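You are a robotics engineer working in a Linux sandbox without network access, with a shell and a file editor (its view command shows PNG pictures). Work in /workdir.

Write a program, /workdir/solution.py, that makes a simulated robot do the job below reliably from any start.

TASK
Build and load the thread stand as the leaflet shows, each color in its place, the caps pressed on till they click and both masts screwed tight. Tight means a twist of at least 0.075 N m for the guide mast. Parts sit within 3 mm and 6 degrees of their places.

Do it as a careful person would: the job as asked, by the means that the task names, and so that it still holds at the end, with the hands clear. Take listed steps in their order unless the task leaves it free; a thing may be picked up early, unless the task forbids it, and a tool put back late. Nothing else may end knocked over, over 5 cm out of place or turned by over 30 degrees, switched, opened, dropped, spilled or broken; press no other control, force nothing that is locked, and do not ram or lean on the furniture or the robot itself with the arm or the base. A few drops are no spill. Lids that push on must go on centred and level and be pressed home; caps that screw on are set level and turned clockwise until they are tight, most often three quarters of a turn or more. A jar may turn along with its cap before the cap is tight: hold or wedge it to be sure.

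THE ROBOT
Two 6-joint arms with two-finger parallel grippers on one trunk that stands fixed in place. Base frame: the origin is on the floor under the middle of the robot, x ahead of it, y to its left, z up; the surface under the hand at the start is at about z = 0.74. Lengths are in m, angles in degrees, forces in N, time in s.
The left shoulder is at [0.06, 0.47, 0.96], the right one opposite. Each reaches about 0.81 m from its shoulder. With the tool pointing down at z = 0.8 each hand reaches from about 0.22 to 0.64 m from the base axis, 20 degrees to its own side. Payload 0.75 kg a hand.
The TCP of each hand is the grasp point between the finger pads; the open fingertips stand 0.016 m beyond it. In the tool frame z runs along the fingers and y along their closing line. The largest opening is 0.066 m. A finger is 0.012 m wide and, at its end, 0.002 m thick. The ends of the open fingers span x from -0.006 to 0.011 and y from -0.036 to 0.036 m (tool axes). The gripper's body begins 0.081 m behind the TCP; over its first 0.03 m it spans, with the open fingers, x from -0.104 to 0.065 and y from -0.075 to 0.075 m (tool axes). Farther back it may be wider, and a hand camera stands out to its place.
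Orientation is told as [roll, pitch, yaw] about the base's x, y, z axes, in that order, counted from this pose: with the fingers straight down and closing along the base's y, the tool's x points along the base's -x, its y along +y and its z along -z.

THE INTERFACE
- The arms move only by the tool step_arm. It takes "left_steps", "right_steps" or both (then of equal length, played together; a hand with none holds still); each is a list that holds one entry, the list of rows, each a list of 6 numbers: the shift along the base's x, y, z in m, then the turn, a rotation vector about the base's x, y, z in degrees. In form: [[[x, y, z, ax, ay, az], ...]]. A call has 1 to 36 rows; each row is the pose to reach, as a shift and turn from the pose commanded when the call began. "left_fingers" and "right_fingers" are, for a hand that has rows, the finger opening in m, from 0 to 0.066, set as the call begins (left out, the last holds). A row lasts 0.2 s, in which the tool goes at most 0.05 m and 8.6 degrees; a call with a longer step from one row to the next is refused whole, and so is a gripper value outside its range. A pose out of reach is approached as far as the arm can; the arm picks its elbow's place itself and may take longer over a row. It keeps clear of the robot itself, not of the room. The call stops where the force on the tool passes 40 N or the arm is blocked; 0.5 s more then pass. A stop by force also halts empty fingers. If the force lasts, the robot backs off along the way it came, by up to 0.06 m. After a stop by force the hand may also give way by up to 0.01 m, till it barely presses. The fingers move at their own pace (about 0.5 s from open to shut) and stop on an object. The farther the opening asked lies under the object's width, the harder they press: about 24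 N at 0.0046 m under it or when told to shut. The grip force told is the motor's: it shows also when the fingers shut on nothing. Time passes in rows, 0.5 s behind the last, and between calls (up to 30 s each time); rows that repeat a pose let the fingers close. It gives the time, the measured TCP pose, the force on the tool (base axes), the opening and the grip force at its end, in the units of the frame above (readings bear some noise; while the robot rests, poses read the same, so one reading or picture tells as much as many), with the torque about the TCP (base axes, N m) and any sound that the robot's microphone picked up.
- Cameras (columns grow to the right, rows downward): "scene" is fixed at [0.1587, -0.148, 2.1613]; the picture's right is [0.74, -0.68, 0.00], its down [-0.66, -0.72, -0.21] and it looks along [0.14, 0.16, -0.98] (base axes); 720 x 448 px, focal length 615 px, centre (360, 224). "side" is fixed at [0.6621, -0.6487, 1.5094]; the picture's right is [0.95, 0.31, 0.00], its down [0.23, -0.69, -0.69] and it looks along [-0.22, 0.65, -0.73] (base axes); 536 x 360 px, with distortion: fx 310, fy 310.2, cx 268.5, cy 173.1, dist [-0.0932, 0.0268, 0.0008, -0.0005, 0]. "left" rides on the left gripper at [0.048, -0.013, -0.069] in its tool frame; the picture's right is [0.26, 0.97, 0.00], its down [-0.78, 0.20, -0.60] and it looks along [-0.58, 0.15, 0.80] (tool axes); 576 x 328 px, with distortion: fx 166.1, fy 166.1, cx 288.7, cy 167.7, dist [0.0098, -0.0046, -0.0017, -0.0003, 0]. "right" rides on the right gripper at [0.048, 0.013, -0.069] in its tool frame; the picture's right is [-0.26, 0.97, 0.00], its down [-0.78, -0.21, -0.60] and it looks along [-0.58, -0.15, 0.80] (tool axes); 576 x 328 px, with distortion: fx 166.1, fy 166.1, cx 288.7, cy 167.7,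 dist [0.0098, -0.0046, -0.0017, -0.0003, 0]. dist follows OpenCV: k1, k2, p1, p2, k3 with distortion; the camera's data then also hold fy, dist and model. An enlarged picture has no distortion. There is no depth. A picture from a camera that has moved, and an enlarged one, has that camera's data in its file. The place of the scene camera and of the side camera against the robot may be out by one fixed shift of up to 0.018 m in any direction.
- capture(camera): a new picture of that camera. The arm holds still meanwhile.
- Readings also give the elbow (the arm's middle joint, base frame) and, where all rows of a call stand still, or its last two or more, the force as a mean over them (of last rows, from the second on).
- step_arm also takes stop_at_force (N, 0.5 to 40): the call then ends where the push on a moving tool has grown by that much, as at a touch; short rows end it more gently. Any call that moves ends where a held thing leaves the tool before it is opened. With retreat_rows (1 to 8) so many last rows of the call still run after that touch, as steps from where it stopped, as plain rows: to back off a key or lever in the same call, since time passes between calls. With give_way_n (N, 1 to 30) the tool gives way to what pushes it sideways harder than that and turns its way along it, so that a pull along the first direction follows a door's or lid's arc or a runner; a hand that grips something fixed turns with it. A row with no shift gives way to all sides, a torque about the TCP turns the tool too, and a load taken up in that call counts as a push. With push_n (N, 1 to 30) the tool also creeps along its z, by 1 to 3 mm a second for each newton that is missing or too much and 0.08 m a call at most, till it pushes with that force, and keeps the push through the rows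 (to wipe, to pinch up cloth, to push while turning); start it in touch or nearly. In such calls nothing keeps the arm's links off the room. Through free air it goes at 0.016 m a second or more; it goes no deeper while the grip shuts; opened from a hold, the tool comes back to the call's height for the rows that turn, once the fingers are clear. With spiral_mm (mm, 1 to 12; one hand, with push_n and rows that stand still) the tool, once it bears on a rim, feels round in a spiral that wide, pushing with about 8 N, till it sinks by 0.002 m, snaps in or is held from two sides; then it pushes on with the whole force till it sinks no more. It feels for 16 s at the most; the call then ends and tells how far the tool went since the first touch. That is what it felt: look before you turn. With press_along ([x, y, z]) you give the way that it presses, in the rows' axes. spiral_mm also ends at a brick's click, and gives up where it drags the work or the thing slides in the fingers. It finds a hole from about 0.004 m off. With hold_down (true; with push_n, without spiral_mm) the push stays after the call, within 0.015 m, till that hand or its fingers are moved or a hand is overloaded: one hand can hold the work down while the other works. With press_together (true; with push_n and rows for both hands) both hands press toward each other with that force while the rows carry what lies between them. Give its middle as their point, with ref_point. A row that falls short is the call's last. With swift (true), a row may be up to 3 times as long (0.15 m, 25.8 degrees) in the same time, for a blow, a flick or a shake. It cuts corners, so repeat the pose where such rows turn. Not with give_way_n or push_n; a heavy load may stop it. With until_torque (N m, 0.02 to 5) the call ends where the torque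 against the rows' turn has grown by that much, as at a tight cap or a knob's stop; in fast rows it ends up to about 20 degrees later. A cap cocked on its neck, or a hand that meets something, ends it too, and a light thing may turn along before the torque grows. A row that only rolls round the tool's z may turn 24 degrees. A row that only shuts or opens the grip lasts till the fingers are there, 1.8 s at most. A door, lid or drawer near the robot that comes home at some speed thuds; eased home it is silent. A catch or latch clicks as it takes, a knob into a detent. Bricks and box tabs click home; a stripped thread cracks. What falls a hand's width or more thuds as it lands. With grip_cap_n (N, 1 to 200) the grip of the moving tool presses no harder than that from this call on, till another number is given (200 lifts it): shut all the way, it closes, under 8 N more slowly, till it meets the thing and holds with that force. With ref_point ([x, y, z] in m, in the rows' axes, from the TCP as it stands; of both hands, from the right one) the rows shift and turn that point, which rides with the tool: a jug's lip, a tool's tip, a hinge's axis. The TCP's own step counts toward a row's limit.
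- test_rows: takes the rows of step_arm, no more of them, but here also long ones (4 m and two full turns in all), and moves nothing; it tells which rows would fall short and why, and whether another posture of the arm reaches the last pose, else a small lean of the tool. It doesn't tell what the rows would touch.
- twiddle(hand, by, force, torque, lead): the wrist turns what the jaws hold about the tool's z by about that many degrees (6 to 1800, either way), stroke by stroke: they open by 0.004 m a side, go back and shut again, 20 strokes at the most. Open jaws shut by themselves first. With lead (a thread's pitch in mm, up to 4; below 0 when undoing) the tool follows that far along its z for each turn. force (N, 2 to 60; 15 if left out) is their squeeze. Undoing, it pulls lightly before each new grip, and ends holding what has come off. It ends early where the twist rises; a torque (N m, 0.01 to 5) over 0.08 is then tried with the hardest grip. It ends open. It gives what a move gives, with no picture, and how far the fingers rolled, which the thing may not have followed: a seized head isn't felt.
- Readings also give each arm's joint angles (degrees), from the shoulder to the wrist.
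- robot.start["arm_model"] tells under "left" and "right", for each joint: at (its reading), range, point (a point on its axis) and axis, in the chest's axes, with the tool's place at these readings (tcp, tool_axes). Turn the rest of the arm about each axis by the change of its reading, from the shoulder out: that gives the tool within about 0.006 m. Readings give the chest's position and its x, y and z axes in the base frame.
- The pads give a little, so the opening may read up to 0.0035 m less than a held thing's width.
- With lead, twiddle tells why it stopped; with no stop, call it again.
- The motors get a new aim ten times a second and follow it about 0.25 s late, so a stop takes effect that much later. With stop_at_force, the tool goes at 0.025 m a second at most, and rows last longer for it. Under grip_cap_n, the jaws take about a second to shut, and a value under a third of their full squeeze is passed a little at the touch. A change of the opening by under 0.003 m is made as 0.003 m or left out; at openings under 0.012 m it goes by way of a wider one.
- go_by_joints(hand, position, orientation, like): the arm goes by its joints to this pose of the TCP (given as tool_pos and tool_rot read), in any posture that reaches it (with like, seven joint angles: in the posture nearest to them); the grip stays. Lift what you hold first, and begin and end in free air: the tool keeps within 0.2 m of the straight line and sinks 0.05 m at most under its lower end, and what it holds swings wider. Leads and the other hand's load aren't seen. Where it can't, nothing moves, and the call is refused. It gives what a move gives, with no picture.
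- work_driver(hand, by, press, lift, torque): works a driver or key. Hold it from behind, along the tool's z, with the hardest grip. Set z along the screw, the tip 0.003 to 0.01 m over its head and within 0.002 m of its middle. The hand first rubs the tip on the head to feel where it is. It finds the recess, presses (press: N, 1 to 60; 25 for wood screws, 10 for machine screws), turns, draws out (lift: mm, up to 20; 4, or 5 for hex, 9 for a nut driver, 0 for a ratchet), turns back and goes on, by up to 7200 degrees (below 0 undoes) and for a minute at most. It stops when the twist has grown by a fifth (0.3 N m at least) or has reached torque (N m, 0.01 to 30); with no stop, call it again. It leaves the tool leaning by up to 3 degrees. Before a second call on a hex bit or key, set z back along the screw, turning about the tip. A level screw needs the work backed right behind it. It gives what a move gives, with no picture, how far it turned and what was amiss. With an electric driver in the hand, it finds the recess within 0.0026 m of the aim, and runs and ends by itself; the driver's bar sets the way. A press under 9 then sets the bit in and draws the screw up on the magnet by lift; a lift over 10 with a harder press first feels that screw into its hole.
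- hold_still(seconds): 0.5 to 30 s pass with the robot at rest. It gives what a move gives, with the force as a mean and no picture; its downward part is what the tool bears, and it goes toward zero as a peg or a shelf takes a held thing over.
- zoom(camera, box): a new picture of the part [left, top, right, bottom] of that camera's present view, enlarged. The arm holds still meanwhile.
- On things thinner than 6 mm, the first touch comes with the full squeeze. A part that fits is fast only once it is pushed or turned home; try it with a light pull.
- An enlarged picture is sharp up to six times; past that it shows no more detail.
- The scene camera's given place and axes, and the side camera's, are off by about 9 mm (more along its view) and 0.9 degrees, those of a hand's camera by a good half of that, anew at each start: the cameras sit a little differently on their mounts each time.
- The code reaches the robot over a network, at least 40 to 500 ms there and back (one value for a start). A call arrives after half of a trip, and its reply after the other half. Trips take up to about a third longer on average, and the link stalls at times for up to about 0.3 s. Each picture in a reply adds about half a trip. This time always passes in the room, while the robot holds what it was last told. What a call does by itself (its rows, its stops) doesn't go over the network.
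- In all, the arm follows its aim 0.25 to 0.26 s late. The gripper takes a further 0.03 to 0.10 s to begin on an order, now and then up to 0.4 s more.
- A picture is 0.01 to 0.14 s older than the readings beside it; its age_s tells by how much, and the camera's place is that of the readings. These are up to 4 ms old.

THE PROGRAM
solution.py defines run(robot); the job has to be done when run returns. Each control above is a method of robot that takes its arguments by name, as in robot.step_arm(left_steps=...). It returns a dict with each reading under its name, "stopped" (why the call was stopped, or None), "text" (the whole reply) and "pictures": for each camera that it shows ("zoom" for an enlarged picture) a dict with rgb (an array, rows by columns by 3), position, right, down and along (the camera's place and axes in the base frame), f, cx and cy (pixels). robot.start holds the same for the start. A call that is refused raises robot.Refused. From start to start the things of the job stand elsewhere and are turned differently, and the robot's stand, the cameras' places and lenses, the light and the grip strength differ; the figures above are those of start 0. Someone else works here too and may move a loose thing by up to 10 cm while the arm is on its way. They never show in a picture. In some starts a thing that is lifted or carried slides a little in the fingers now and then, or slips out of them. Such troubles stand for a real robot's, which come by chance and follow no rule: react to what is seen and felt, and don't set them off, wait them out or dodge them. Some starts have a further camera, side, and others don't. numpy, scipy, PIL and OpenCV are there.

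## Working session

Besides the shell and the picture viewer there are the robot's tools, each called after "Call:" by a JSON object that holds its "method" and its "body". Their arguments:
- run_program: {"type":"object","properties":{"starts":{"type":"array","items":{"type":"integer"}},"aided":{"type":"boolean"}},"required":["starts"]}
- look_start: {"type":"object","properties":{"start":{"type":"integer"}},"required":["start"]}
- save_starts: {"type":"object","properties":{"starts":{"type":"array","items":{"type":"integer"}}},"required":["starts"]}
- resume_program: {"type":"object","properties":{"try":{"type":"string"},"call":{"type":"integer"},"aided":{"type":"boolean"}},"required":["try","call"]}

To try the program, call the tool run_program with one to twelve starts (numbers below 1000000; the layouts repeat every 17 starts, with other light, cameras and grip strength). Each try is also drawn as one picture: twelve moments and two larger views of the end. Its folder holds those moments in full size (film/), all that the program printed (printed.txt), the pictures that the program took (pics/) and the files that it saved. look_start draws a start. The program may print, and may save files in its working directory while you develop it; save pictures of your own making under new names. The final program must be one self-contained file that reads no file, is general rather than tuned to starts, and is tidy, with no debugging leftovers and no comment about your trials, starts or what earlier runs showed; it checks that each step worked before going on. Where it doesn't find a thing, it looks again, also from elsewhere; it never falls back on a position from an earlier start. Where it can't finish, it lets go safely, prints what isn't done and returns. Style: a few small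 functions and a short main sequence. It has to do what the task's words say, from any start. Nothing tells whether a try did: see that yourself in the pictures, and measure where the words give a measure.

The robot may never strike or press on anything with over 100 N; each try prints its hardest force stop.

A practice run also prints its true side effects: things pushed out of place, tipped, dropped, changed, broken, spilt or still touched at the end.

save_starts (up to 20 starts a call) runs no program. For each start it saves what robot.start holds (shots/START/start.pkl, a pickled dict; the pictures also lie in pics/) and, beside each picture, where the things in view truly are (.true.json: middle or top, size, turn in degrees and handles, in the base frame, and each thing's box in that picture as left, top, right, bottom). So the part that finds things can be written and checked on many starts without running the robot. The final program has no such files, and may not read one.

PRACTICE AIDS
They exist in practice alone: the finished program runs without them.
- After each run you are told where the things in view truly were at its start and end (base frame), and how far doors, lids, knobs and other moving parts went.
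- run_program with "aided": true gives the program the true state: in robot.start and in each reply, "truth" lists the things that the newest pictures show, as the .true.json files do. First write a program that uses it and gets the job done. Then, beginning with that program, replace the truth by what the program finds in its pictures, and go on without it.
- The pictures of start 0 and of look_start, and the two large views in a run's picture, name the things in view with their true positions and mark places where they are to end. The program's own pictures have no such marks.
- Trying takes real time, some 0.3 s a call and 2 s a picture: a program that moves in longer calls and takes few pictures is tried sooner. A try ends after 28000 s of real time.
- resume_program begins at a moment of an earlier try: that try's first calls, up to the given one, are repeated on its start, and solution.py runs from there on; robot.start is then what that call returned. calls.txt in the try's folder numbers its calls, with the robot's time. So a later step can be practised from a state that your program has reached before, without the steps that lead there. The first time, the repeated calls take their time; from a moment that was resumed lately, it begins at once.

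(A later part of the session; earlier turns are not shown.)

```bash
cd /workdir; ls; wc -l src/*; cat /tmp/ed.py; cat dev/build.py; ls runs | tail -20
```

```text
dev
pics
runs
shots
solution.py
src
start0
  211 src/10_geometry.py
   50 src/20_parts.py
   70 src/30_kinematics.py
  142 src/40_vision.py
  176 src/50_world.py
  127 src/60_robot.py
   99 src/65_motion.py
  145 src/66_survey.py
   96 src/68_look.py
  158 src/70_plan.py
  115 src/75_handle.py
   81 src/77_fasten.py
  120 src/80_job.py
 1590 total
def sub(p,a,b,n=1):
    p='/workdir/'+p; s=open(p).read(); assert a in s,(p,a); open(p,'w').write(s.replace(a,b) if n==0 else s.replace(a,b,n))
def cut(p,a,b,new):
    p='/workdir/'+p; s=open(p).read(); i=s.index(a); j=s.index(b,i) if b else len(s); open(p,'w').write(s[:i]+new+s[j:])
import sys, glob, re
"build.py [test.py | final]: joins src/*.py into solution.py (and dev/core.py for offline use)"
src = ''.join(open(f).read() for f in sorted(glob.glob('/workdir/src/*.py')))
arg = sys.argv[1] if len(sys.argv) > 1 else None
tr = open('/workdir/dev/trace.py').read()
open('/workdir/dev/core.py', 'w').write(src + tr)
if arg == 'final':
    out = ''.join(l for l in src.splitlines(True) if not l.rstrip().endswith('# DEV')).rstrip() + '\n'
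elif arg == 'core':
    sys.exit()
else:
    out = src + tr + (open(arg).read() if arg else '') + '\nrun = spied(run)\n'
compile(out, 'solution.py', 'exec')
open('/workdir/solution.py', 'w').write(out)
print(len(out.splitlines()), 'lines')
025_start28
026_start22
027_start22
028_start22
029_start34
029_start35
029_start39
029_start41
030_start35
031_start35
032_start35
033_start45
033_start47
033_start48
033_start50
033_start51
033_start55
033_start56
033_start60
034_start45
```

```bash
cd /workdir; cat src/10_geometry* src/20_parts* src/30_kinematics*
```

```text
"""Builds and loads the thread stand.

Edge models of the parts are fitted to enlarged pictures. One Kalman filter turns these fits into the
places of all things and into the errors of the arms and cameras; the arms are steered by that estimate.
"""
import heapq
from collections import namedtuple
from functools import cached_property, lru_cache
from itertools import permutations, product

import cv2
import numpy as np
from scipy.spatial.transform import Rotation

MM, DEG = 0.001, np.pi / 180
TABLE = 0.74
UP = np.array([0.0, 0.0, 1.0])
norm = np.linalg.norm


class Failed(Exception):
    """A step didn't work."""


# ---------------------------------------------------------------- frames and solids

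def frame(p=(0, 0, 0), R=np.eye(3)):
    T = np.eye(4)
    T[:3, :3], T[:3, 3] = R, p
    return T


def inv(T):
    return frame(-T[:3, :3].T @ T[:3, 3], T[:3, :3].T)


def put(T, points):
    return np.asarray(points) @ T[:3, :3].T + T[:3, 3]


def turn(vector):
    return cv2.Rodrigues(np.asarray(vector, float))[0]


def twist(x):
    return frame(x[:3], turn(x[3:6]))


def untwist(T):
    return np.r_[T[:3, 3], Rotation.from_matrix(T[:3, :3]).as_rotvec()]


def unit(v):
    return v / (norm(v, axis=-1, keepdims=True) + 1e-12)


def raised(T, height):
    return frame([0, 0, height]) @ T


def jacobian(f, x, columns=None, step=1e-5):
    value = f(x)
    J = np.zeros((len(value), len(x)))
    for i in range(len(x)) if columns is None else columns:
        nudged = x.copy()
        nudged[i] += step
        J[:, i] = (f(nudged) - value) / step
    return value, J


def circle(r, z, gap):
    a = np.linspace(0, 2 * np.pi, max(10, int(2 * np.pi * r / gap)), endpoint=False)
    return np.c_[r * np.cos(a), r * np.sin(a), z + 0 * a, -np.sin(a), np.cos(a), 0 * a]


class Lathe:
    """A solid turned about z, from its (radius, height) profile in mm, with bores (radius, height, chamfer)."""

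    def __init__(self, profile, bores=(), at=(0, 0, 0)):
        self.profile, self.bores = np.reshape(profile, (-1, 2)) * MM, np.reshape(bores, (-1, 3)) * MM
        self.at = np.array(at) * MM
        bands = np.c_[self.profile[:-1], self.profile[1:]]
        self.bands = bands[bands[:, 3] > bands[:, 1]]

    def edges(self, eye, gap):
        """Points and tangents of its circles and of its outline as seen from eye."""
        eye = eye - self.at
        found = [circle(r, z, gap) for r, z in self.profile]
        for r, z, chamfer in self.bores:
            mouth, throat = circle(r + abs(chamfer), z, gap), circle(r, z - chamfer, gap)
            throat[:, :3] += (eye - throat[:, :3]) * chamfer / (eye[2] - z + chamfer + 1e-9)
            found += [mouth, throat[norm(throat[:, :2], axis=1) < r + 0.7 * abs(chamfer)]]
        for r0, z0, r1, z1 in self.bands:
            cos = (r0 + (r1 - r0) / (z1 - z0) * (eye[2] - z0)) / (norm(eye[:2]) + 1e-9)
            if abs(cos) < 1 and z1 - z0 > 0.7 * gap:
                for a in np.arctan2(eye[1], eye[0]) + np.arccos(cos) * np.array([1, -1]):
                    out = np.array([np.cos(a), np.sin(a), 0])
                    found.append(along(r0 * out + z0 * UP, r1 * out + z1 * UP, gap))
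        return np.vstack(found) + np.r_[self.at, 0, 0, 0]

    def hides(self, eye, points, grow):
        """Which of the points lie behind it."""
        d, p = eye - points + 1e-9, points - self.at
        r0, z0, r1, z1 = self.bands.T[:, :, None]
        ta, tb = (z0 - grow - p[:, 2]) / d[:, 2], (z1 + grow - p[:, 2]) / d[:, 2]
        first, last = np.maximum(np.minimum(ta, tb), 0), np.minimum(np.maximum(ta, tb), 1)
        slope = (r1 - r0) / (z1 - z0)
        r, dr = r0 + grow + slope * (p[:, 2] - z0), slope * d[:, 2]
        a = d[:, 0] ** 2 + d[:, 1] ** 2 - dr ** 2
        b = p[:, 0] * d[:, 0] + p[:, 1] * d[:, 1] - r * dr
        c = p[:, 0] ** 2 + p[:, 1] ** 2 - r ** 2
        nearest = np.clip(-b / np.maximum(a, 1e-12), first, np.maximum(first, last))
        inside = np.min([a * t * t + 2 * b * t + c for t in (first, last, nearest)], 0) < 0
        return ((first < last) & inside).any(0)

    def distance(self, points):
        p = points - self.at
        r0, z0, r1, z1 = self.bands.T[:, :, None]
        z = np.clip(p[:, 2], z0, z1)
        out = np.hypot(p[:, 0], p[:, 1]) - r0 - (r1 - r0) * (z - z0) / (z1 - z0)
        return np.hypot(np.maximum(out, 0), p[:, 2] - z).min(0, initial=1.0)

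    def surface(self, gap):
        rings = [np.zeros((0, 3))]
        for r0, z0, r1, z1 in self.bands:
            a = np.linspace(0, 2 * np.pi, max(6, int(2 * np.pi * r0 / gap)), endpoint=False)
            for t in np.linspace(0, 1, 2 + int((z1 - z0) / gap)):
                r = r0 + t * (r1 - r0)
                rings.append(np.c_[r * np.cos(a), r * np.sin(a), z0 + t * (z1 - z0) + 0 * a])
        return np.vstack(rings) + self.at


class Wedge:
    """A solid between two upright rectangles (x0, x1, y0, y1, z) in mm."""

    def __init__(self, low, high):
        self.corners = np.array([[[[x, y, e[4]] for x in e[:2]] for y in e[2:4]] for e in (low, high)]) * MM
        faces = [np.take(self.corners, side, axis) for axis in range(3) for side in range(2)]
        normals = unit(np.array([np.cross(f[1, 1] - f[0, 0], f[1, 0] - f[0, 1]) for f in faces]))
        middles = np.array([f.mean((0, 1)) for f in faces])
        self.normals = normals * np.sign(((middles - middles.mean(0)) * normals).sum(1))[:, None]
        self.offsets = (self.normals * middles).sum(1)

    def edges(self, eye, gap):
        ends = [np.moveaxis(self.corners, axis, 2).reshape(4, 2, 3) for axis in range(3)]
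        return np.vstack([along(a, b, 1.5 * gap) for a, b in np.vstack(ends)])

    def hides(self, eye, points, grow):
        rate = (eye - points) @ self.normals.T + 1e-12
        t = (self.offsets + grow - points @ self.normals.T) / rate
        return np.where(rate < 0, t, 0).max(1, initial=0) < np.where(rate > 0, t, 1).min(1, initial=1)

    def distance(self, points):
        return norm(np.maximum(points @ self.normals.T - self.offsets, 0), axis=1)

    def surface(self, gap):
        grid = self.corners
        for axis in range(3):
            a, b = np.split(grid, 2, axis)
            steps = np.linspace(0, 1, 2 + int(norm(b - a, axis=-1).max() / gap))
            grid = np.concatenate([a + t * (b - a) for t in steps], axis)
        shell = np.ones(grid.shape[:3], bool)
        shell[1:-1, 1:-1, 1:-1] = False
        return grid[shell]


def box(x0, x1, y0, y1, z0, z1):
    return Wedge((x0, x1, y0, y1, z0), (x0, x1, y0, y1, z1))


def along(a, b, gap):
    n = max(1, int(norm(b - a) / gap + 0.3))
    return np.c_[a + np.outer((np.arange(n) + 0.5) / n, b - a), np.tile(unit(b - a), (n, 1))]


class Shape:
    """A union of solids."""

    def __init__(self, *solids):
        self.solids = solids
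        self.points = np.vstack([s.surface(9 * MM) for s in solids])
        self.middle, self.half = (self.points.max(0) + self.points.min(0)) / 2, np.ptp(self.points, axis=0) / 2
        self.radius = norm(self.points - self.middle, axis=1).max() + 2 * MM

    def hides(self, eye, points, grow=-0.15 * MM):
        hidden = ((self.middle - eye) @ unit(points - eye).T).clip(0) ** 2 > norm(self.middle - eye) ** 2 - self.radius ** 2
        if hidden.any():
            hidden[hidden] = np.any([s.hides(eye, points[hidden], grow) for s in self.solids], 0)
        return hidden

    def edges(self, eye, gap):
        found = np.vstack([s.edges(eye, gap) for s in self.solids])
        found = found[~self.hides(eye, found[:, :3])]
        return found[:, :3], found[:, 3:]

    def distance(self, points):
        return np.min([s.distance(points) for s in self.solids], 0)


class Wire:
    """Bare edges, given by their ends in mm."""

    def __init__(self, lines):
        self.lines = np.array(lines) * MM
        self.points = self.lines.reshape(-1, 3)
        self.middle = self.points.mean(0)

    def edges(self, eye, gap):
        found = np.vstack([along(a, b, gap) for a, b in self.lines])
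        return found[:, :3], found[:, 3:]


# ---------------------------------------------------------------- the parts, each with its origin under its middle

BASE_TOP, REST_TOP, PIN_FOOT = 21, 12, 8
CONE_HOLES = [(35, 70), (35, 0), (35, -70)]
SPOOL_HOLES = [(-35, 70), (-35, -70)]
MAST_STUDS = [(35, 128), (35, -128)]
BOBBIN_STUD = (-35, 0)
BLOCK_HOLES = {'cone pin': [(25, 50), (25, 0), (25, -50)], 'spool pin': [(-25, 25), (-25, -25)]}

SHAPES = {
    'base': Shape(box(-69.8, 69.8, -149.8, 149.8, 1.8, BASE_TOP - 0.2),
                  *[Lathe([], [(4.2, BASE_TOP, 1.2)], (x, y, 0)) for x, y in CONE_HOLES + SPOOL_HOLES],
                  *[Lathe([(3, 0), (3, 13), (2, 14)], at=(x, y, BASE_TOP)) for x, y in MAST_STUDS],
                  Lathe([(2.8, 0), (2.8, 16), (1.8, 17)], at=(*BOBBIN_STUD, BASE_TOP))),
    'block': Shape(box(-50, 50, -75, 75, 0, 24),
                   *[Lathe([], [(5.6, 24, 0)], (x, y, 0)) for holes in BLOCK_HOLES.values() for x, y in holes]),
    'cone pin': Shape(Lathe([(2.8, 0), (4, 1.2), (4, 88.8), (2.8, 90)])),
    'spool pin': Shape(Lathe([(2.8, 0), (4, 1.2), (4, 65), (3, 65), (3, 75), (2, 76)])),
    'seat': Shape(Lathe([(23, 0), (23, 4), (12.5, 4), (8.85, 32)], [(4.25, 32, 0)])),
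    'cone': Shape(Lathe([(21.4, 0), (21.6, 3.8), (16.5, 59.6), (13, 65), (8.65, 65), (8.05, 70)], [(5.85, 70, 0)])),
    'reel': Shape(Lathe([(17, 0), (17, 3), (15.7, 3), (15.7, 47), (17, 47), (17, 50)], [(4.3, 50, 1)])),
    'cap': Shape(Lathe([(18, 0), (18, 3), (8.5, 3), (8.5, 15), (7.5, 16)], [(3.2, 16, 0)])),
    'bobbin': Shape(Lathe([(10.4, 0), (10.4, 0.8), (9.3, 0.8), (9.3, 10.9), (10.4, 10.9), (10.4, 11.7)], [(3.1, 11.7, 1)])),
    'mast': Shape(Lathe([(16, 0), (16, 13.4), (7, 18.8), (7, 160), (4, 160), (4, 173), (3, 174)], [(3.3, 0, -1)])),
    'guide': Shape(box(-11, 11, -142, 142, 0, 8.6), *[Lathe([], [(4.4, 8.6, 0.5)], (0, y, 0)) for _, y in MAST_STUDS],
                   *[Lathe([], [(2.85, 8.6, 0)], (0, y, 0)) for y in (-70, -35, 0, 35, 70)]),
    'rests': Shape(*[box(-30, 30, y - 7, y + 7, -REST_TOP, 0) for y in (95, -95)]),
    'leaflet': Shape(Wedge((0, 8, -215, 215, 0), (150, 158, -215, 215, 265))),
}
ROUND = ('cone pin', 'spool pin', 'seat', 'cone', 'reel', 'cap', 'bobbin', 'mast')

OPEN = 0.066
PALM = [box(-22, 22, -75, 75, -101, -74), box(-42, 14, -27, 27, -150, -100), box(-30, 30, -40, 40, -215, -140),
        box(-160, -40, -26, 26, -138, -82), box(20, 65, -28, 28, -97, -68)]


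def fingers(width, sides=(1, -1)):
    """The solids of the fingers at this opening, in the tool's frame."""
    half = width / MM / 2
    cuts = [(-22, 22, 7.5, 27, -76), (-29, 28, 7, 27, -53), (-23, 26, 5.5, 27, -38), (-2.5, 8.5, 0, 2, 16)]
    return [Wedge(*[(x0, x1, s * (half + y0), s * (half + y1), z) for x0, x1, y0, y1, z in pair])
            for s in sides for pair in zip(cuts, cuts[1:])]


def finger_edges(width):
    """The edges of the fingertips that the hand's own camera sees."""
    lines = [((-0.9, 0, 16), (8.9, 0, 16)), ((-0.9, 0, 16), (-9.5, 2.4, -8)), ((8.9, 2.1, 16), (13, 10.9, -4))]
    return Wire([[(x, s * (width / MM / 2 + y - 0.12), z) for x, y, z in line] for line in lines for s in (1, -1)])


# ---------------------------------------------------------------- kinematics

SIDE = {'left': 1, 'right': -1}
OTHER = {'left': 'right', 'right': 'left'}
SHOULDER = {hand: np.array([0.06, 0.47 * side, 0.96]) for hand, side in SIDE.items()}
UPPER, FOREARM, WRIST = np.array([0.06, 0, 0.3]), 0.3, 0.1997
FLANGE = np.array([[0, 0, 1.0], [0, 1, 0], [-1, 0, 0]])
DOWN = np.diag([-1.0, 1, -1])
LIMITS = np.array([[-170, 170], [-95, 65], [28, 165], [-150, 150], [-98, 118], [-168, 168]]) * DEG

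# An arm's errors: joint zeros, their passing changes, the shoulder's place, link lengths, the camera's seat.
ZEROS, DRIFT, STAND, LINKS, SEAT = slice(0, 6), slice(6, 12), slice(12, 18), slice(18, 20), slice(20, 26)
DRIFT_SPREAD = np.array([0.04, 0.05, 0.06, 0.15, 0.15, 0.15]) * DEG
ARM_SPREAD = np.r_[np.array([1, 1, 1.2, 3, 3, 3]) * DEG, DRIFT_SPREAD, [8 * MM] * 3, [0.3 * DEG] * 3,
                   [1.5 * MM] * 2, [5 * MM] * 3, [0.4 * DEG] * 3]
NO_ERRORS = np.zeros(len(ARM_SPREAD))


def about(axis, angle):
    return turn(np.eye(3)[axis] * angle)


def links(hand, q, errors=NO_ERRORS):
    """Elbow, wrist and tool pose at the joint readings q."""
    q = q + errors[ZEROS] + errors[DRIFT]
    R = turn(errors[STAND][3:]) @ about(2, q[0]) @ about(1, q[1])
    elbow = SHOULDER[hand] + errors[STAND][:3] + R @ (UPPER + errors[LINKS][0] * UP)
    R = R @ about(1, q[2] - np.pi / 2)
    wrist = elbow + R[:, 0] * (FOREARM + errors[LINKS][1])
    R = R @ about(0, q[3]) @ about(1, q[4]) @ about(0, q[5]) @ FLANGE
    return elbow, wrist, frame(wrist + WRIST * R[:, 2], R)


def forward(hand, q, errors=NO_ERRORS):
    return links(hand, q, errors)[2]


def backward(hand, T, errors=NO_ERRORS, near=np.zeros(6)):
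    """The joint readings, nearest to near, for one or many tool poses; the arm is stretched if they are too far."""
    T = inv(frame(SHOULDER[hand] + errors[STAND][:3], turn(errors[STAND][3:]))) @ T
    x, y, z = (T[..., :3, 3] - WRIST * T[..., :3, 2]).T
    elbow, forearm = UPPER + errors[LINKS][0] * UP, FOREARM + errors[LINKS][1]
    upper, crank = norm(elbow), np.arctan2(elbow[0], elbow[2])
    bend = np.arccos(np.clip((x * x + y * y + z * z - upper ** 2 - forearm ** 2) / (2 * upper * forearm), -1, 0.972))
    waist = np.arctan2(y, x)
    lean = np.arctan2(np.hypot(x, y), z) - np.arctan2(forearm * np.sin(bend), upper + forearm * np.cos(bend))
    back = Rotation.from_euler('yz', np.array([lean + bend - np.pi / 2, waist]).T).inv().as_matrix()
    M = np.moveaxis(back @ T[..., :3, :3] @ FLANGE.T, (-2, -1), (0, 1))
    q = [waist, lean - crank, bend + crank, np.arctan2(M[1, 0], -M[2, 0]), np.arccos(np.clip(M[0, 0], -1, 1)),
         np.arctan2(M[0, 1], M[0, 2])]
    q = np.array(q).T
    q, flipped = [(v - errors[ZEROS] - errors[DRIFT] + np.pi) % (2 * np.pi) - np.pi
                  for v in (q, q * [1, 1, 1, 1, -1, 1] + [0, 0, 0, np.pi, 0, np.pi])]
    return np.where((norm(q - near, axis=-1) <= norm(flipped - near, axis=-1))[..., None], q, flipped)


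def joint_room(q):
    """How far the joints are from their limits, and the wrist from lying straight."""
    return np.minimum(np.minimum(q - LIMITS[:, 0], LIMITS[:, 1] - q).min(-1), abs(q[..., 4]) - 7 * DEG)


def leaning(heading, tilt):
    """The tool's axes when it leans by tilt from straight down toward the heading."""
    return about(2, heading) @ about(1, -tilt) @ DOWN


def bearing(hand, p):
    return np.arctan2(p[1] - SHOULDER[hand][1], p[0] - SHOULDER[hand][0])
```

```bash
cd /workdir; cat src/40_vision* src/50_world*
```

```text
# ---------------------------------------------------------------- pictures

def camera_pose(picture):
    U, _, V = np.linalg.svd(np.c_[picture['right'], picture['down'], picture['along']])
    return frame(picture['position'], U @ V)


def view_of(camera, picture):
    return View(camera, picture['rgb'], picture['f'], np.array([picture['cx'], picture['cy']]) - 0.5)


class View:
    """A picture without distortion; poses given to it are in the camera's frame."""

    def __init__(self, camera, rgb, f, centre):
        self.camera, self.rgb, self.f, self.centre = camera, rgb, f, centre
        self.size, self.tensors = np.array(rgb.shape[1::-1]), {}

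    @cached_property
    def lab(self):
        return cv2.cvtColor(self.rgb.astype(np.float32) / 255, cv2.COLOR_RGB2Lab)

    def around(self, points):
        """The part of the view that shows these points."""
        uv = self.pixels(points)
        low, high = np.clip(uv.min(0) - 50, 0, self.size - 9).astype(int), np.maximum(uv.max(0) + 50, 9).astype(int)
        return View(self.camera, self.rgb[low[1]:high[1], low[0]:high[0]], self.f, self.centre - low)

    def pixels(self, points):
        return self.centre + self.f * points[..., :2] / np.maximum(points[..., 2:], 1e-3)

    def shows(self, uv):
        return (uv > 3).all(-1) & (uv < self.size - 4).all(-1)

    def hue(self):
        """Colour, whatever the light's strength."""
        lab = cv2.GaussianBlur(self.lab, (0, 0), 0.8)
        return lab[..., 1:] / (lab[..., :1] + 16)

    def contrast(self, uv, normals, blur):
        """The step in colour across the normals at the pixels uv (n, k, 2)."""
        if blur not in self.tensors:
            self.tensors[blur] = edge_tensor(self.lab, blur)
        return across(cv2.remap(self.tensors[blur], uv.astype(np.float32), None, cv2.INTER_LINEAR), normals)

    def outline(self, shape, C, hiders=(), gap=4):
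        """The shape's visible edge points, with their pixels and normals."""
        eye = inv(C)[:3, 3]
        points, tangents = shape.edges(eye, gap * norm(eye - shape.middle) / self.f)
        seen = put(C, points)
        uv = self.pixels(seen)
        keep = (seen[:, 2] > 0.01) & self.shows(uv)
        for other, pose, grow in hiders:
            back = inv(pose)
            keep[keep] = ~other.hides(back[:3, 3], put(back, seen[keep]), grow)
        way = unit(self.pixels(put(C, points + 1e-4 * tangents)) - uv)
        return points[keep], uv[keep], np.c_[-way[:, 1], way[:, 0]][keep]

    def match(self, uv, normals, reach, blur):
        """The nearest clear edge along each normal, and a weight for it."""
        k = np.arange(-int(2 * reach) - 1, int(2 * reach) + 2) / 2
        e = self.contrast(uv[:, None] + k[:, None] * normals[:, None], normals[:, None], blur)
        inner = e[:, 1:-1]
        merit = np.minimum(inner, 10 + 0.2 * inner) * np.exp(-(k[1:-1] / reach) ** 2)
        merit *= (inner > e[:, :-2]) & (inner >= e[:, 2:])
        i, j = np.arange(len(uv)), merit.argmax(1) + 1
        a, b, c = e[i, j - 1], e[i, j], e[i, j + 1]
        found = merit.max(1) > 0
        offset = np.where(found, k[j] + 0.25 * (a - c) / np.minimum(a - 2 * b + c, -1e-6), 0)
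        return uv + offset[:, None] * normals, found * np.clip((b - 1.5) / 5, 0, 1)

    def slide(self, uv, normals, spread):
        """Merits and shifts of a whole outline whose place has this covariance in pixels."""
        reach = np.minimum(3.5 * np.sqrt(np.diag(spread)) + 2, 130)
        blur = 1.0 if reach.max() < 14 else 1.5 if reach.max() < 35 else 2.5
        shifts = np.stack(np.meshgrid(*[np.arange(-int(r / blur), int(r / blur) + 1) * blur for r in reach]), -1)
        flat, few = shifts.reshape(-1, 2), slice(None, None, 1 + len(uv) // 120)
        merit = np.minimum(self.contrast(uv[few, None] + flat, normals[few, None], blur), 10).mean(0)
        merit *= np.exp(-0.015 * (flat @ np.linalg.inv(spread + np.eye(2)) * flat).sum(1))
        merit = merit.reshape(shifts.shape[:2]).astype(np.float32)
        peaks = (merit == cv2.dilate(merit, np.ones((5, 5)))) & (merit >= 0.8 * merit.max())
        return zip(merit[peaks], shifts[peaks])


def edge_tensor(lab, blur):
    smooth = cv2.GaussianBlur(lab, (0, 0), blur) * np.float32([1, 1.5, 1.5]) * (blur / 13)
    gx, gy = cv2.Scharr(smooth, -1, 1, 0), cv2.Scharr(smooth, -1, 0, 1)
    return np.dstack([(gx * gx).sum(2), (gx * gy).sum(2), (gy * gy).sum(2)])


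def across(tensor, normals):
    (xx, xy, yy), (nx, ny) = np.moveaxis(tensor, -1, 0), np.moveaxis(normals, -1, 0)
    return np.sqrt(np.maximum(3 * (xx * nx * nx + 2 * xy * nx * ny + yy * ny * ny) - 2 * (xx + yy), 0))


def pixel_slopes(view, C, points):
    """How the points' pixels move with a small twist of their frame: (n, 2, 6)."""
    seen = put(C, points)
    moves = np.stack([np.broadcast_to(a, points.shape) for a in np.eye(3)] + [np.cross(a, points) for a in np.eye(3)], 1)
    moves = moves @ C[:3, :3].T
    slopes = (moves[..., :2] - moves[..., 2:] * (seen[:, :2] / seen[:, 2:])[:, None]) * view.f / seen[:, None, 2:]
    return slopes.transpose(0, 2, 1)


def refine(view, shape, C, prior, x, hiders, reaches):
    """Pulls the pose C @ twist(x) onto the edges. Gives x, the picture's information and the share that fits."""
    for reach in reaches:
        points, uv, normals = view.outline(shape, C @ twist(x), hiders)
        if len(points) < 12:
            return x, np.zeros((6, 6)), 0.0
        edge, weight = view.match(uv, normals, reach, 1.5 if reach > 4 else 1.0)
        J = (pixel_slopes(view, C @ twist(x), points) * normals[:, :, None]).sum(1)
        off, step = ((edge - uv) * normals).sum(1), np.zeros(6)
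        for scale in (0.7, 0.4, 0.3, 0.3):
            w = weight / (1 + ((off - J @ step) / (scale * reach)) ** 2)
            H = J.T @ (J * w[:, None])
            step = np.linalg.solve(H + prior, J.T @ (w * off) - prior @ x)
        x = untwist(twist(x) @ twist(step))
    return x, H, np.mean(weight * (abs(off - J @ step) < 1))


def fit(view, shape, C, spread, hiders=()):
    """Fits a shape that is expected at the pose C with this covariance; as refine, but searches first."""
    points, uv, normals = view.outline(shape, C, hiders)
    if len(points) < 12:
        return np.zeros(6), np.zeros((6, 6)), 0.0
    slopes = pixel_slopes(view, C, points)
    J, prior = slopes.mean(0), np.linalg.inv(spread)
    gain = spread @ J.T @ np.linalg.inv(J @ spread @ J.T + 0.1 * np.eye(2))
    left = spread - gain @ J @ spread
    rest = np.sqrt(np.einsum('nai,ij,naj->n', slopes, left, slopes).mean())
    draws = np.random.default_rng(0).multivariate_normal(np.zeros(6), left, int(min(rest ** 2 / 2, 60)), check_valid='ignore')
    starts = []
    for x in np.vstack([np.zeros(6), draws]):
        uv, normals = view.outline(shape, C @ twist(x), hiders)[1:]
        if len(uv) >= 12:
            starts += [(merit, x + gain @ shift) for merit, shift in view.slide(uv, normals, J @ spread @ J.T)]
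    reaches = [r for r in (10, 7, 5) if r < 2.5 * rest] + [3, 2.5, 2, 2]
    fits = [refine(view, shape, C, prior, x, hiders, reaches)
            for _, x in sorted(starts, key=lambda s: -s[0])[:3 + len(draws) // 6]]
    return max(fits, key=lambda f: f[2] * np.exp(-0.01 * f[0] @ prior @ f[0]))

# ---------------------------------------------------------------- the estimate of arms, cameras and things

def spread(flat, height, tilt, yaw=0.01):
    """Standard deviations of a pose, from mm and degrees."""
    return np.r_[np.array([flat, flat, height]) * MM, np.array([tilt, tilt, yaw]) * DEG]


def covariance(deviations, axes):
    """That of a pose whose deviations are told in the frame axes."""
    R = axes[:3, :3]
    A = np.block([[R, np.cross(axes[:3, 3], R.T).T], [0 * R, R]]) * deviations
    return A @ A.T


class Thing:
    """Its pose is kept in the frame of its carrier: a hand's name, another thing, or None for the room."""

    def __init__(self, kind, pose, at, carrier):
        self.kind, self.shape, self.pose, self.at, self.carrier = kind, SHAPES[kind], pose, at, carrier
        self.colour, self.fitting, self.done = None, 0, False

    def __str__(self):
        return f'{self.colour} {self.kind}' if self.colour else self.kind


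class World:
    """An extended Kalman filter."""

    def __init__(self, scene_pose):
        self.x, self.P = np.zeros(0), np.zeros((0, 0))
        self.arm = {hand: self.extend(ARM_SPREAD) for hand in SIDE}
        self.scene, self.scene_pose = self.extend(spread(12, 16, 0.9, 0.9)), scene_pose
        self.q, self.width, self.mount, self.things, self.table = {}, {}, {}, [], None

    def extend(self, deviations):
        at = np.arange(len(deviations)) + len(self.x)
        self.x, self.P = np.pad(self.x, (0, len(at))), np.pad(self.P, (0, len(at)))
        self.P[at, at] = deviations ** 2
        return at

    def add(self, kind, pose=np.eye(4), carrier=None):
        self.things.append(Thing(kind, pose, self.extend(np.zeros(6)), carrier))
        return self.things[-1]

    def all(self, kind):
        return [t for t in self.things if t.kind == kind]

    def table_points(self):
        return put(self.camera('scene'), self.table)

    def tool(self, hand, x=None):
        return forward(hand, self.q[hand], (self.x if x is None else x)[self.arm[hand]])

    def camera(self, name, x=None):
        x = self.x if x is None else x
        if name == 'scene':
            return self.scene_pose @ twist(x[self.scene])
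        return self.tool(name, x) @ self.mount[name] @ twist(x[self.arm[name]][SEAT])

    def own(self, thing, x=None):
        return thing.pose @ twist((self.x if x is None else x)[thing.at])

    def pose(self, item, x=None):
        if isinstance(item, Thing):
            return self.pose(item.carrier, x) @ self.own(item, x)
        return self.tool(item, x) if item else np.eye(4)

    def columns(self, *items):
        """The entries of the state that these things and cameras depend on."""
        return set().union(*[{*i.at, *self.columns(i.carrier)} if isinstance(i, Thing) else self.arm.get(i, self.scene)
                             for i in items if i])

    def joints(self, hand, T, near=np.zeros(6)):
        return backward(hand, T, self.x[self.arm[hand]], near)

    def moved(self, hand, q):
        """Takes new joint readings; the passing joint errors fade as the arm moves."""
        keep = np.exp(-abs(q - self.q.get(hand, q)).max() / (25 * DEG))
        at = self.arm[hand][DRIFT]
        self.x[at] *= keep
        self.P[at] *= keep
        self.P[:, at] *= keep
        self.P[at, at] += (1 - keep ** 2) * DRIFT_SPREAD ** 2
        self.q[hand] = q

    def doubt(self, thing, deviations, point=None, axes=np.eye(4)):
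        """A covariance of the thing's pose, told along the axes and about a point: its origin, if none is given."""
        pose = self.pose(thing)
        return covariance(deviations, inv(pose) @ frame(pose[:3, 3] if point is None else point, axes[:3, :3]))

    def loosen(self, thing, doubt):
        self.P[np.ix_(thing.at, thing.at)] += doubt

    def reset(self, thing, pose, carrier=None):
        """Forgets where the thing was and takes this pose for certain."""
        thing.pose, thing.carrier = pose, carrier
        self.x[thing.at] = self.P[thing.at] = self.P[:, thing.at] = 0

    def hand_over(self, thing, carrier):
        """Gives the thing, where it is, to another carrier."""
        pose_of = lambda x: inv(self.pose(carrier, x)) @ self.pose(thing, x)
        pose, F = pose_of(self.x), np.eye(len(self.x))
        F[thing.at] = jacobian(lambda x: untwist(inv(pose) @ pose_of(x)), self.x, self.columns(thing, carrier))[1]
        self.P = F @ self.P @ F.T
        thing.pose, thing.carrier, self.x[thing.at] = pose, carrier, 0

    def update(self, measure, columns, H, h):
        """Takes a measurement of measure(x) in information form: matrix H and vector h."""
        x = self.x
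        for _ in range(2):
            value, G = jacobian(measure, x, columns)
            K = self.P @ G.T @ np.linalg.inv(np.eye(len(H)) + H @ G @ self.P @ G.T)
            x = self.x + K @ (h - H @ (value + G @ (self.x - x)))
        P = self.P - K @ H @ G @ self.P
        self.x, self.P = x, (P + P.T) / 2

    def insist(self, measure, items, deviations):
        """Takes the knowledge that measure(x) is about zero."""
        self.update(measure, self.columns(*items), np.diag(np.asarray(deviations) ** -2.0), np.zeros(len(deviations)))

    def hand_shape(self, hand):
        return hand_shape(round(self.width[hand], 3))

    def hiders(self, camera, *sought):
        """All that may stand between the camera and what is sought."""
        back = inv(self.camera(camera))
        found = [(t.shape, back @ self.pose(t), 0.5 * MM) for t in self.things if t not in sought]
        for hand in SIDE:
            shape = finger_shape(round(self.width[hand] + 4 * MM, 3)) if hand == camera else self.hand_shape(hand)
            found.append((shape, back @ self.tool(hand), 1.5 * MM))
        return found

    def observe(self, view, shape, item, hiders, least, doubt=0, near=None):
        """Fits the shape of a thing or hand in the view and takes the fit in, if at least this share of it fits.

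        The search covers the covariance near, or else the estimate's own and a doubt whether the thing has moved.
        """
        C = inv(self.camera(view.camera)) @ self.pose(item)
        deviation = lambda x: untwist(inv(self.camera(view.camera, x) @ C) @ self.pose(item, x))
        G = jacobian(deviation, self.x, self.columns(view.camera, item))[1]
        ray = put(inv(C), [0, 0, 0]) - shape.middle
        floor = np.diag(spread(0.08, 0.08, 0.1, 0.1) ** 2)
        floor[:3, :3] += np.outer(ray, ray) * 0.003 ** 2
        S = G @ self.P @ G.T + floor
        search = S + doubt if near is None else near + floor
        x, H, share = fit(view, shape, C, search, hiders)
        pull, soften = np.linalg.solve(search, x), np.linalg.inv(np.eye(6) + H @ floor)
        H, h = soften @ H, soften @ (H @ x + pull)
        moved = evidence(S + doubt, H, h) - evidence(S, H, h)
        trace('see', view, shape, C, x, hiders, share, np.sqrt(x @ pull), item, moved)  # DEV
        if share < least or x @ pull > 36:
            return False
        if moved > 4:
            self.loosen(item, doubt)
        self.update(deviation, self.columns(view.camera, item), H, h)
        return True

    def see(self, view, thing, least, doubt=0, near=None):
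        return self.observe(view, thing.shape, thing, self.hiders(view.camera, thing), least, doubt, near)


def evidence(S, H, h):
    """The log of how well the covariance S accounts for a measurement in information form."""
    return (h @ np.linalg.solve(np.linalg.inv(S) + H, h) - np.linalg.slogdet(np.eye(6) + H @ S)[1]) / 2


@lru_cache(None)
def finger_shape(width):
    return Shape(*fingers(width))


@lru_cache(None)
def hand_shape(width):
    return Shape(*PALM, *fingers(width))
```

```bash
cd /workdir; cat src/60_robot* src/65_motion*
```

```text
# ---------------------------------------------------------------- driving the robot

PLAY = np.array([0.17, 1.1, 0.4, 0.2, 0.25, 0.2]) * DEG   # friction holds a joint this far either side of its rest
STIFFNESS = np.array([43, 265, 227, 10, 37, 10])          # N m per radian
SAG = np.array([0, -1.2, -0.35, 0, -0.1, 0]) * DEG        # the mean of command minus reading


class Rig:
    """The robot together with the estimate of its world."""

    def __init__(self, robot):
        self.robot, start = robot, robot.start
        self.lens = {name: start['pictures'][name] for name in ('scene', 'left', 'right')}
        self.world = World(camera_pose(self.lens['scene']))
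        self.slack, self.sounds = {hand: np.zeros(6) for hand in SIDE}, ''
        self.take(start)
        for hand in SIDE:
            self.world.mount[hand] = inv(forward(hand, self.world.q[hand])) @ camera_pose(self.lens[hand])

    def take(self, reply):
        """Takes in the readings of a reply."""
        self.reading = reply
        self.sounds += str(reply.get('heard', ''))
        for hand, side in SIDE.items():
            R = Rotation.from_euler('xyz', reply[hand + '_tool_rot'], degrees=True).as_matrix() @ DOWN
            coarse = np.delete(reply[hand + '_joint angles'], 2) * DEG * [-side, 1, 1, -side, 1, -side]
            self.world.moved(hand, polish(hand, frame(reply[hand + '_tool_pos'], R), coarse))
            self.world.width[hand] = reply[hand + '_width']
        return reply

    def call(self, tool, **arguments):
        try:
            return self.take(getattr(self.robot, tool)(**arguments))
        except self.robot.Refused as refusal:
            raise Failed(f'{tool} was refused: {refusal}')

    def drive(self, hand, path, width=None, pace=1.0, touching=False, **options):
        """Moves through joint readings, with the commands led by what friction will hold back."""
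        world, commands = self.world, []
        at, slack = world.q[hand], self.slack[hand]
        before = at + SAG + slack
        for q in path:
            lead = np.where(abs(q - at) > 0.01 * DEG, np.sign(q - at) * PLAY, np.clip(slack, -PLAY, PLAY))
            first, last = at + SAG + slack, q + SAG + lead
            if abs(lead - slack).max() > 0.3 * DEG and abs(q - at).max() < 6 * DEG:
                commands += list(np.linspace(first, at + SAG + lead, 1 + row_count(hand, first, at + SAG + lead, 1))[1:])
                first = commands[-1]
            commands += list(np.linspace(first, last, 1 + row_count(hand, first, last, pace))[1:])
            at, slack = q, lead
        commands.append(commands[-1])
        if width is not None:
            options[hand + '_fingers'] = float(width)
        for i in range(0, len(commands), 36):
            rows = [row(forward(hand, before), forward(hand, c)) for c in commands[i:i + 36]]
            reply = self.call('step_arm', **{hand + '_steps': [rows]}, **options)
            before = commands[i:i + 36][-1]
            lag = before - SAG - world.q[hand]
            trace('drive', hand, lag, at - world.q[hand], reply)  # DEV
            if reply['stopped'] or ('out of reach' in reply['text'] and abs(lag).max() > 4 * DEG):
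                self.slack[hand] = -SAG
                raise Failed(f"the {hand} hand was stopped: {reply['stopped'] or 'out of reach'}")
        self.slack[hand] = lag if touching else slack + 0.4 * (lag - slack)
        return reply

    def swing(self, hand, goals):
        """Goes by the joints, which takes the wrist safely through lying straight, to the first goal that it can."""
        side = SIDE[hand]
        for q in goals:
            T = forward(hand, q + SAG)
            try:
                reply = self.call('go_by_joints', hand=hand, position=T[:3, 3].tolist(),
                                  orientation=Rotation.from_matrix(T[:3, :3] @ DOWN).as_euler('xyz', degrees=True).tolist(),
                                  like=np.insert(q / DEG * [-side, 1, 1, -side, 1, -side], 2, 0).tolist())
            except Failed:
                trace('refused', fmt(q / DEG))  # DEV
                continue
            self.slack[hand] = q - self.world.q[hand]
            trace('drive', hand, self.slack[hand], self.slack[hand], reply)  # DEV
            if not reply['stopped']:
                return
            break
        raise Failed(f'the {hand} wrist could not be turned over')

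    def fingers(self, hand, width):
        """Sets the opening and gives the one that is reached."""
        self.call('step_arm', **{hand + '_steps': [[[0.0] * 6] * 3], hand + '_fingers': float(width)})
        return self.world.width[hand]

    def picture(self, camera, points=None, margin=0.0):
        """An enlarged picture around points of the world, or the whole view."""
        lens, world = self.lens[camera], self.world
        size = np.array(lens['rgb'].shape[1::-1])
        middle, half = size / 2, size / 2
        if points is not None:
            seen = put(inv(world.camera(camera)), points)
            depth = np.maximum(seen[:, 2:], 0.02)
            uv = np.array([lens['cx'], lens['cy']]) + lens['f'] * seen[:, :2] / depth
            low = np.clip((uv - lens['f'] * margin / depth).min(0), 0, size)
            high = np.clip((uv + lens['f'] * margin / depth).max(0), 0, size)
            half = size / 2 * np.clip(((high - low) / size).max(), 1 / 6, 1)
            middle = np.clip((low + high) / 2, half, size - half)
        corners = [int(round(v)) for v in np.r_[middle - half, middle + half]]
        return view_of(camera, self.robot.zoom(camera=camera, box=corners)['pictures']['zoom'])


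def polish(hand, T, q):
    """The joints near q that give the pose T as read, which is finer than the angles as read."""
    scale = np.r_[[1 / (0.05 * MM)] * 3, [1 / (0.03 * DEG)] * 3]
    for _ in range(2):
        off, J = jacobian(lambda q: scale * untwist(inv(T) @ forward(hand, q)), q)
        q = q - np.linalg.solve(J.T @ J + np.eye(6) / DEG ** 2, J.T @ off)
    return q


def row(origin, T):
    turned = Rotation.from_matrix(T[:3, :3] @ origin[:3, :3].T).as_rotvec(degrees=True)
    return [float(v) for v in np.r_[T[:3, 3] - origin[:3, 3], turned]]


def row_count(hand, a, b, pace):
    poses = [forward(hand, q) for q in np.linspace(a, b, 7)]
    steps = np.array([untwist(inv(p) @ n) for p, n in zip(poses, poses[1:])]) * 6
    most = max(norm(steps[:, :3], axis=1).max() / 0.045, norm(steps[:, 3:], axis=1).max() / (8 * DEG),
               abs(b - a).max() / (14 * DEG))
    return int(most / pace) + 1



# ---------------------------------------------------------------- moving without touching anything

PLATFORM = Shape(box(-400, 185, -620, 620, 760, 855),
                 *[Lathe([(120, 850), (85, 950), (85, 1050)], at=(60, 470 * side, 0)) for side in SIDE.values()])
HOVER = 45 * MM


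def parked(hand):
    return np.array([-90 * SIDE[hand], -35, 130, 0, 85, 0]) * DEG


def obstacles(world, skip=None, others=()):
    """Shape, middle and inverse pose of all that stands about, and of other shapes in their poses."""
    found = [(t.shape, world.pose(t)) for t in world.things if t.carrier not in SIDE and t is not skip]
    return [(shape, put(pose, shape.middle), inv(pose)) for shape, pose in [*found, *others, (PLATFORM, np.eye(4))]]


def arm_points(world, hand, q, body):
    """Points of the forearm and of the body that the tool carries."""
    elbow, wrist, tool = links(hand, q, world.x[world.arm[hand]])
    axis = np.linspace(wrist, (wrist + elbow) / 2, 8)
    return np.vstack([put(tool, body), *(axis + 0.035 * way for way in np.r_[np.eye(3), -np.eye(3)])])


def clearance(points, things):
    """How far the points stay from the table and the things, up to 4 cm."""
    least, low, high = min(0.04, points[:, 2].min() - TABLE + 2 * MM), points.min(0), points.max(0)
    for shape, middle, back in things:
        if least > 0 and norm(middle - np.clip(middle, low, high)) < shape.radius + least:
            local = put(back, points)
            near = (abs(local - shape.middle) < shape.half + least).all(1)
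            if near.any():
                least = min(least, shape.distance(local[near]).min())
    return least


def line(world, hand, q, T, step=10 * MM):
    """Joint readings along the straight way from the readings q to the tool pose T."""
    start = forward(hand, q, world.x[world.arm[hand]])
    way, path = untwist(inv(start) @ T), [q]
    count = int(max(norm(way[:3]) / step, norm(way[3:]) / (3 * DEG))) + 1
    for i in range(count):
        path.append(world.joints(hand, start @ twist(way * (i + 1) / count), path[-1]))
    return path[1:]


def glide(rig, hand, T, **options):
    return rig.drive(hand, line(rig.world, hand, rig.world.q[hand], T), **options)


def rise(rig, hand, height, **options):
    return glide(rig, hand, raised(rig.world.tool(hand), height), **options)


def lifted(world, hand, q, top):
    """Joint readings on a way up to the height top: straight as far as the joints allow, else by the shoulder alone."""
    path, tool = [q], lambda q: forward(hand, q, world.x[world.arm[hand]])
    for step in np.diff([*np.arange(tool(q)[2, 3], top - 1 * MM, 0.02), top]):
        last = path[-1]
        q = world.joints(hand, raised(tool(last), step), last)
        straight = joint_room(q) > min(0, joint_room(last)) and abs(q - last).max() < 10 * DEG
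        path.append(q if straight else last - [0, step / 0.6, 0, 0, 0, 0])
    return path


def travel(rig, hand, goal, width=None):
    """Goes to the joint readings goal, over the top of whatever stands in the way."""
    world, routes = rig.world, []
    things, ends = obstacles(world), (world.q[hand], goal)
    body = np.vstack([world.hand_shape(hand).points] +
                     [put(world.own(t), t.shape.points) for t in world.things if t.carrier == hand])
    for top in np.arange(min(forward(hand, q, world.x[world.arm[hand]])[2, 3] for q in ends), 1.25, 0.03):
        out, back = [lifted(world, hand, q, top) for q in ends]
        across = np.linspace(out[-1], back[-1], 2 + int(abs(out[-1] - back[-1]).max() / (3 * DEG)))
        routes.append((min(clearance(arm_points(world, hand, q, body), things) for q in across), out, across, back))
        if routes[-1][0] > 0.03:
            break
    least, out, across, back = max(routes, key=lambda route: route[0])
    if least < 0.01:
        raise Failed(f'there is no free way for the {hand} hand')
    if across[0, 4] * across[-1, 4] < 0:
        bent = across[:, 4] * np.sign(across[0, 4])
        rig.drive(hand, out + list(across[bent > 10 * DEG][-1:]))
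        rig.swing(hand, [*across[bent < -10 * DEG], across[-1]])
        out = []
    rig.drive(hand, out + back[::-1], width)


def park(rig, hand):
    if abs(rig.world.q[hand] - parked(hand)).max() > 10 * DEG:
        travel(rig, hand, parked(hand))


def reach(rig, hand, T, height, width=None):
    """Brings the hand to a height over the tool pose T, with the other one out of the way."""
    park(rig, OTHER[hand])
    travel(rig, hand, lifted(rig.world, hand, rig.world.joints(hand, T), T[2, 3] + height)[-1], width)
```

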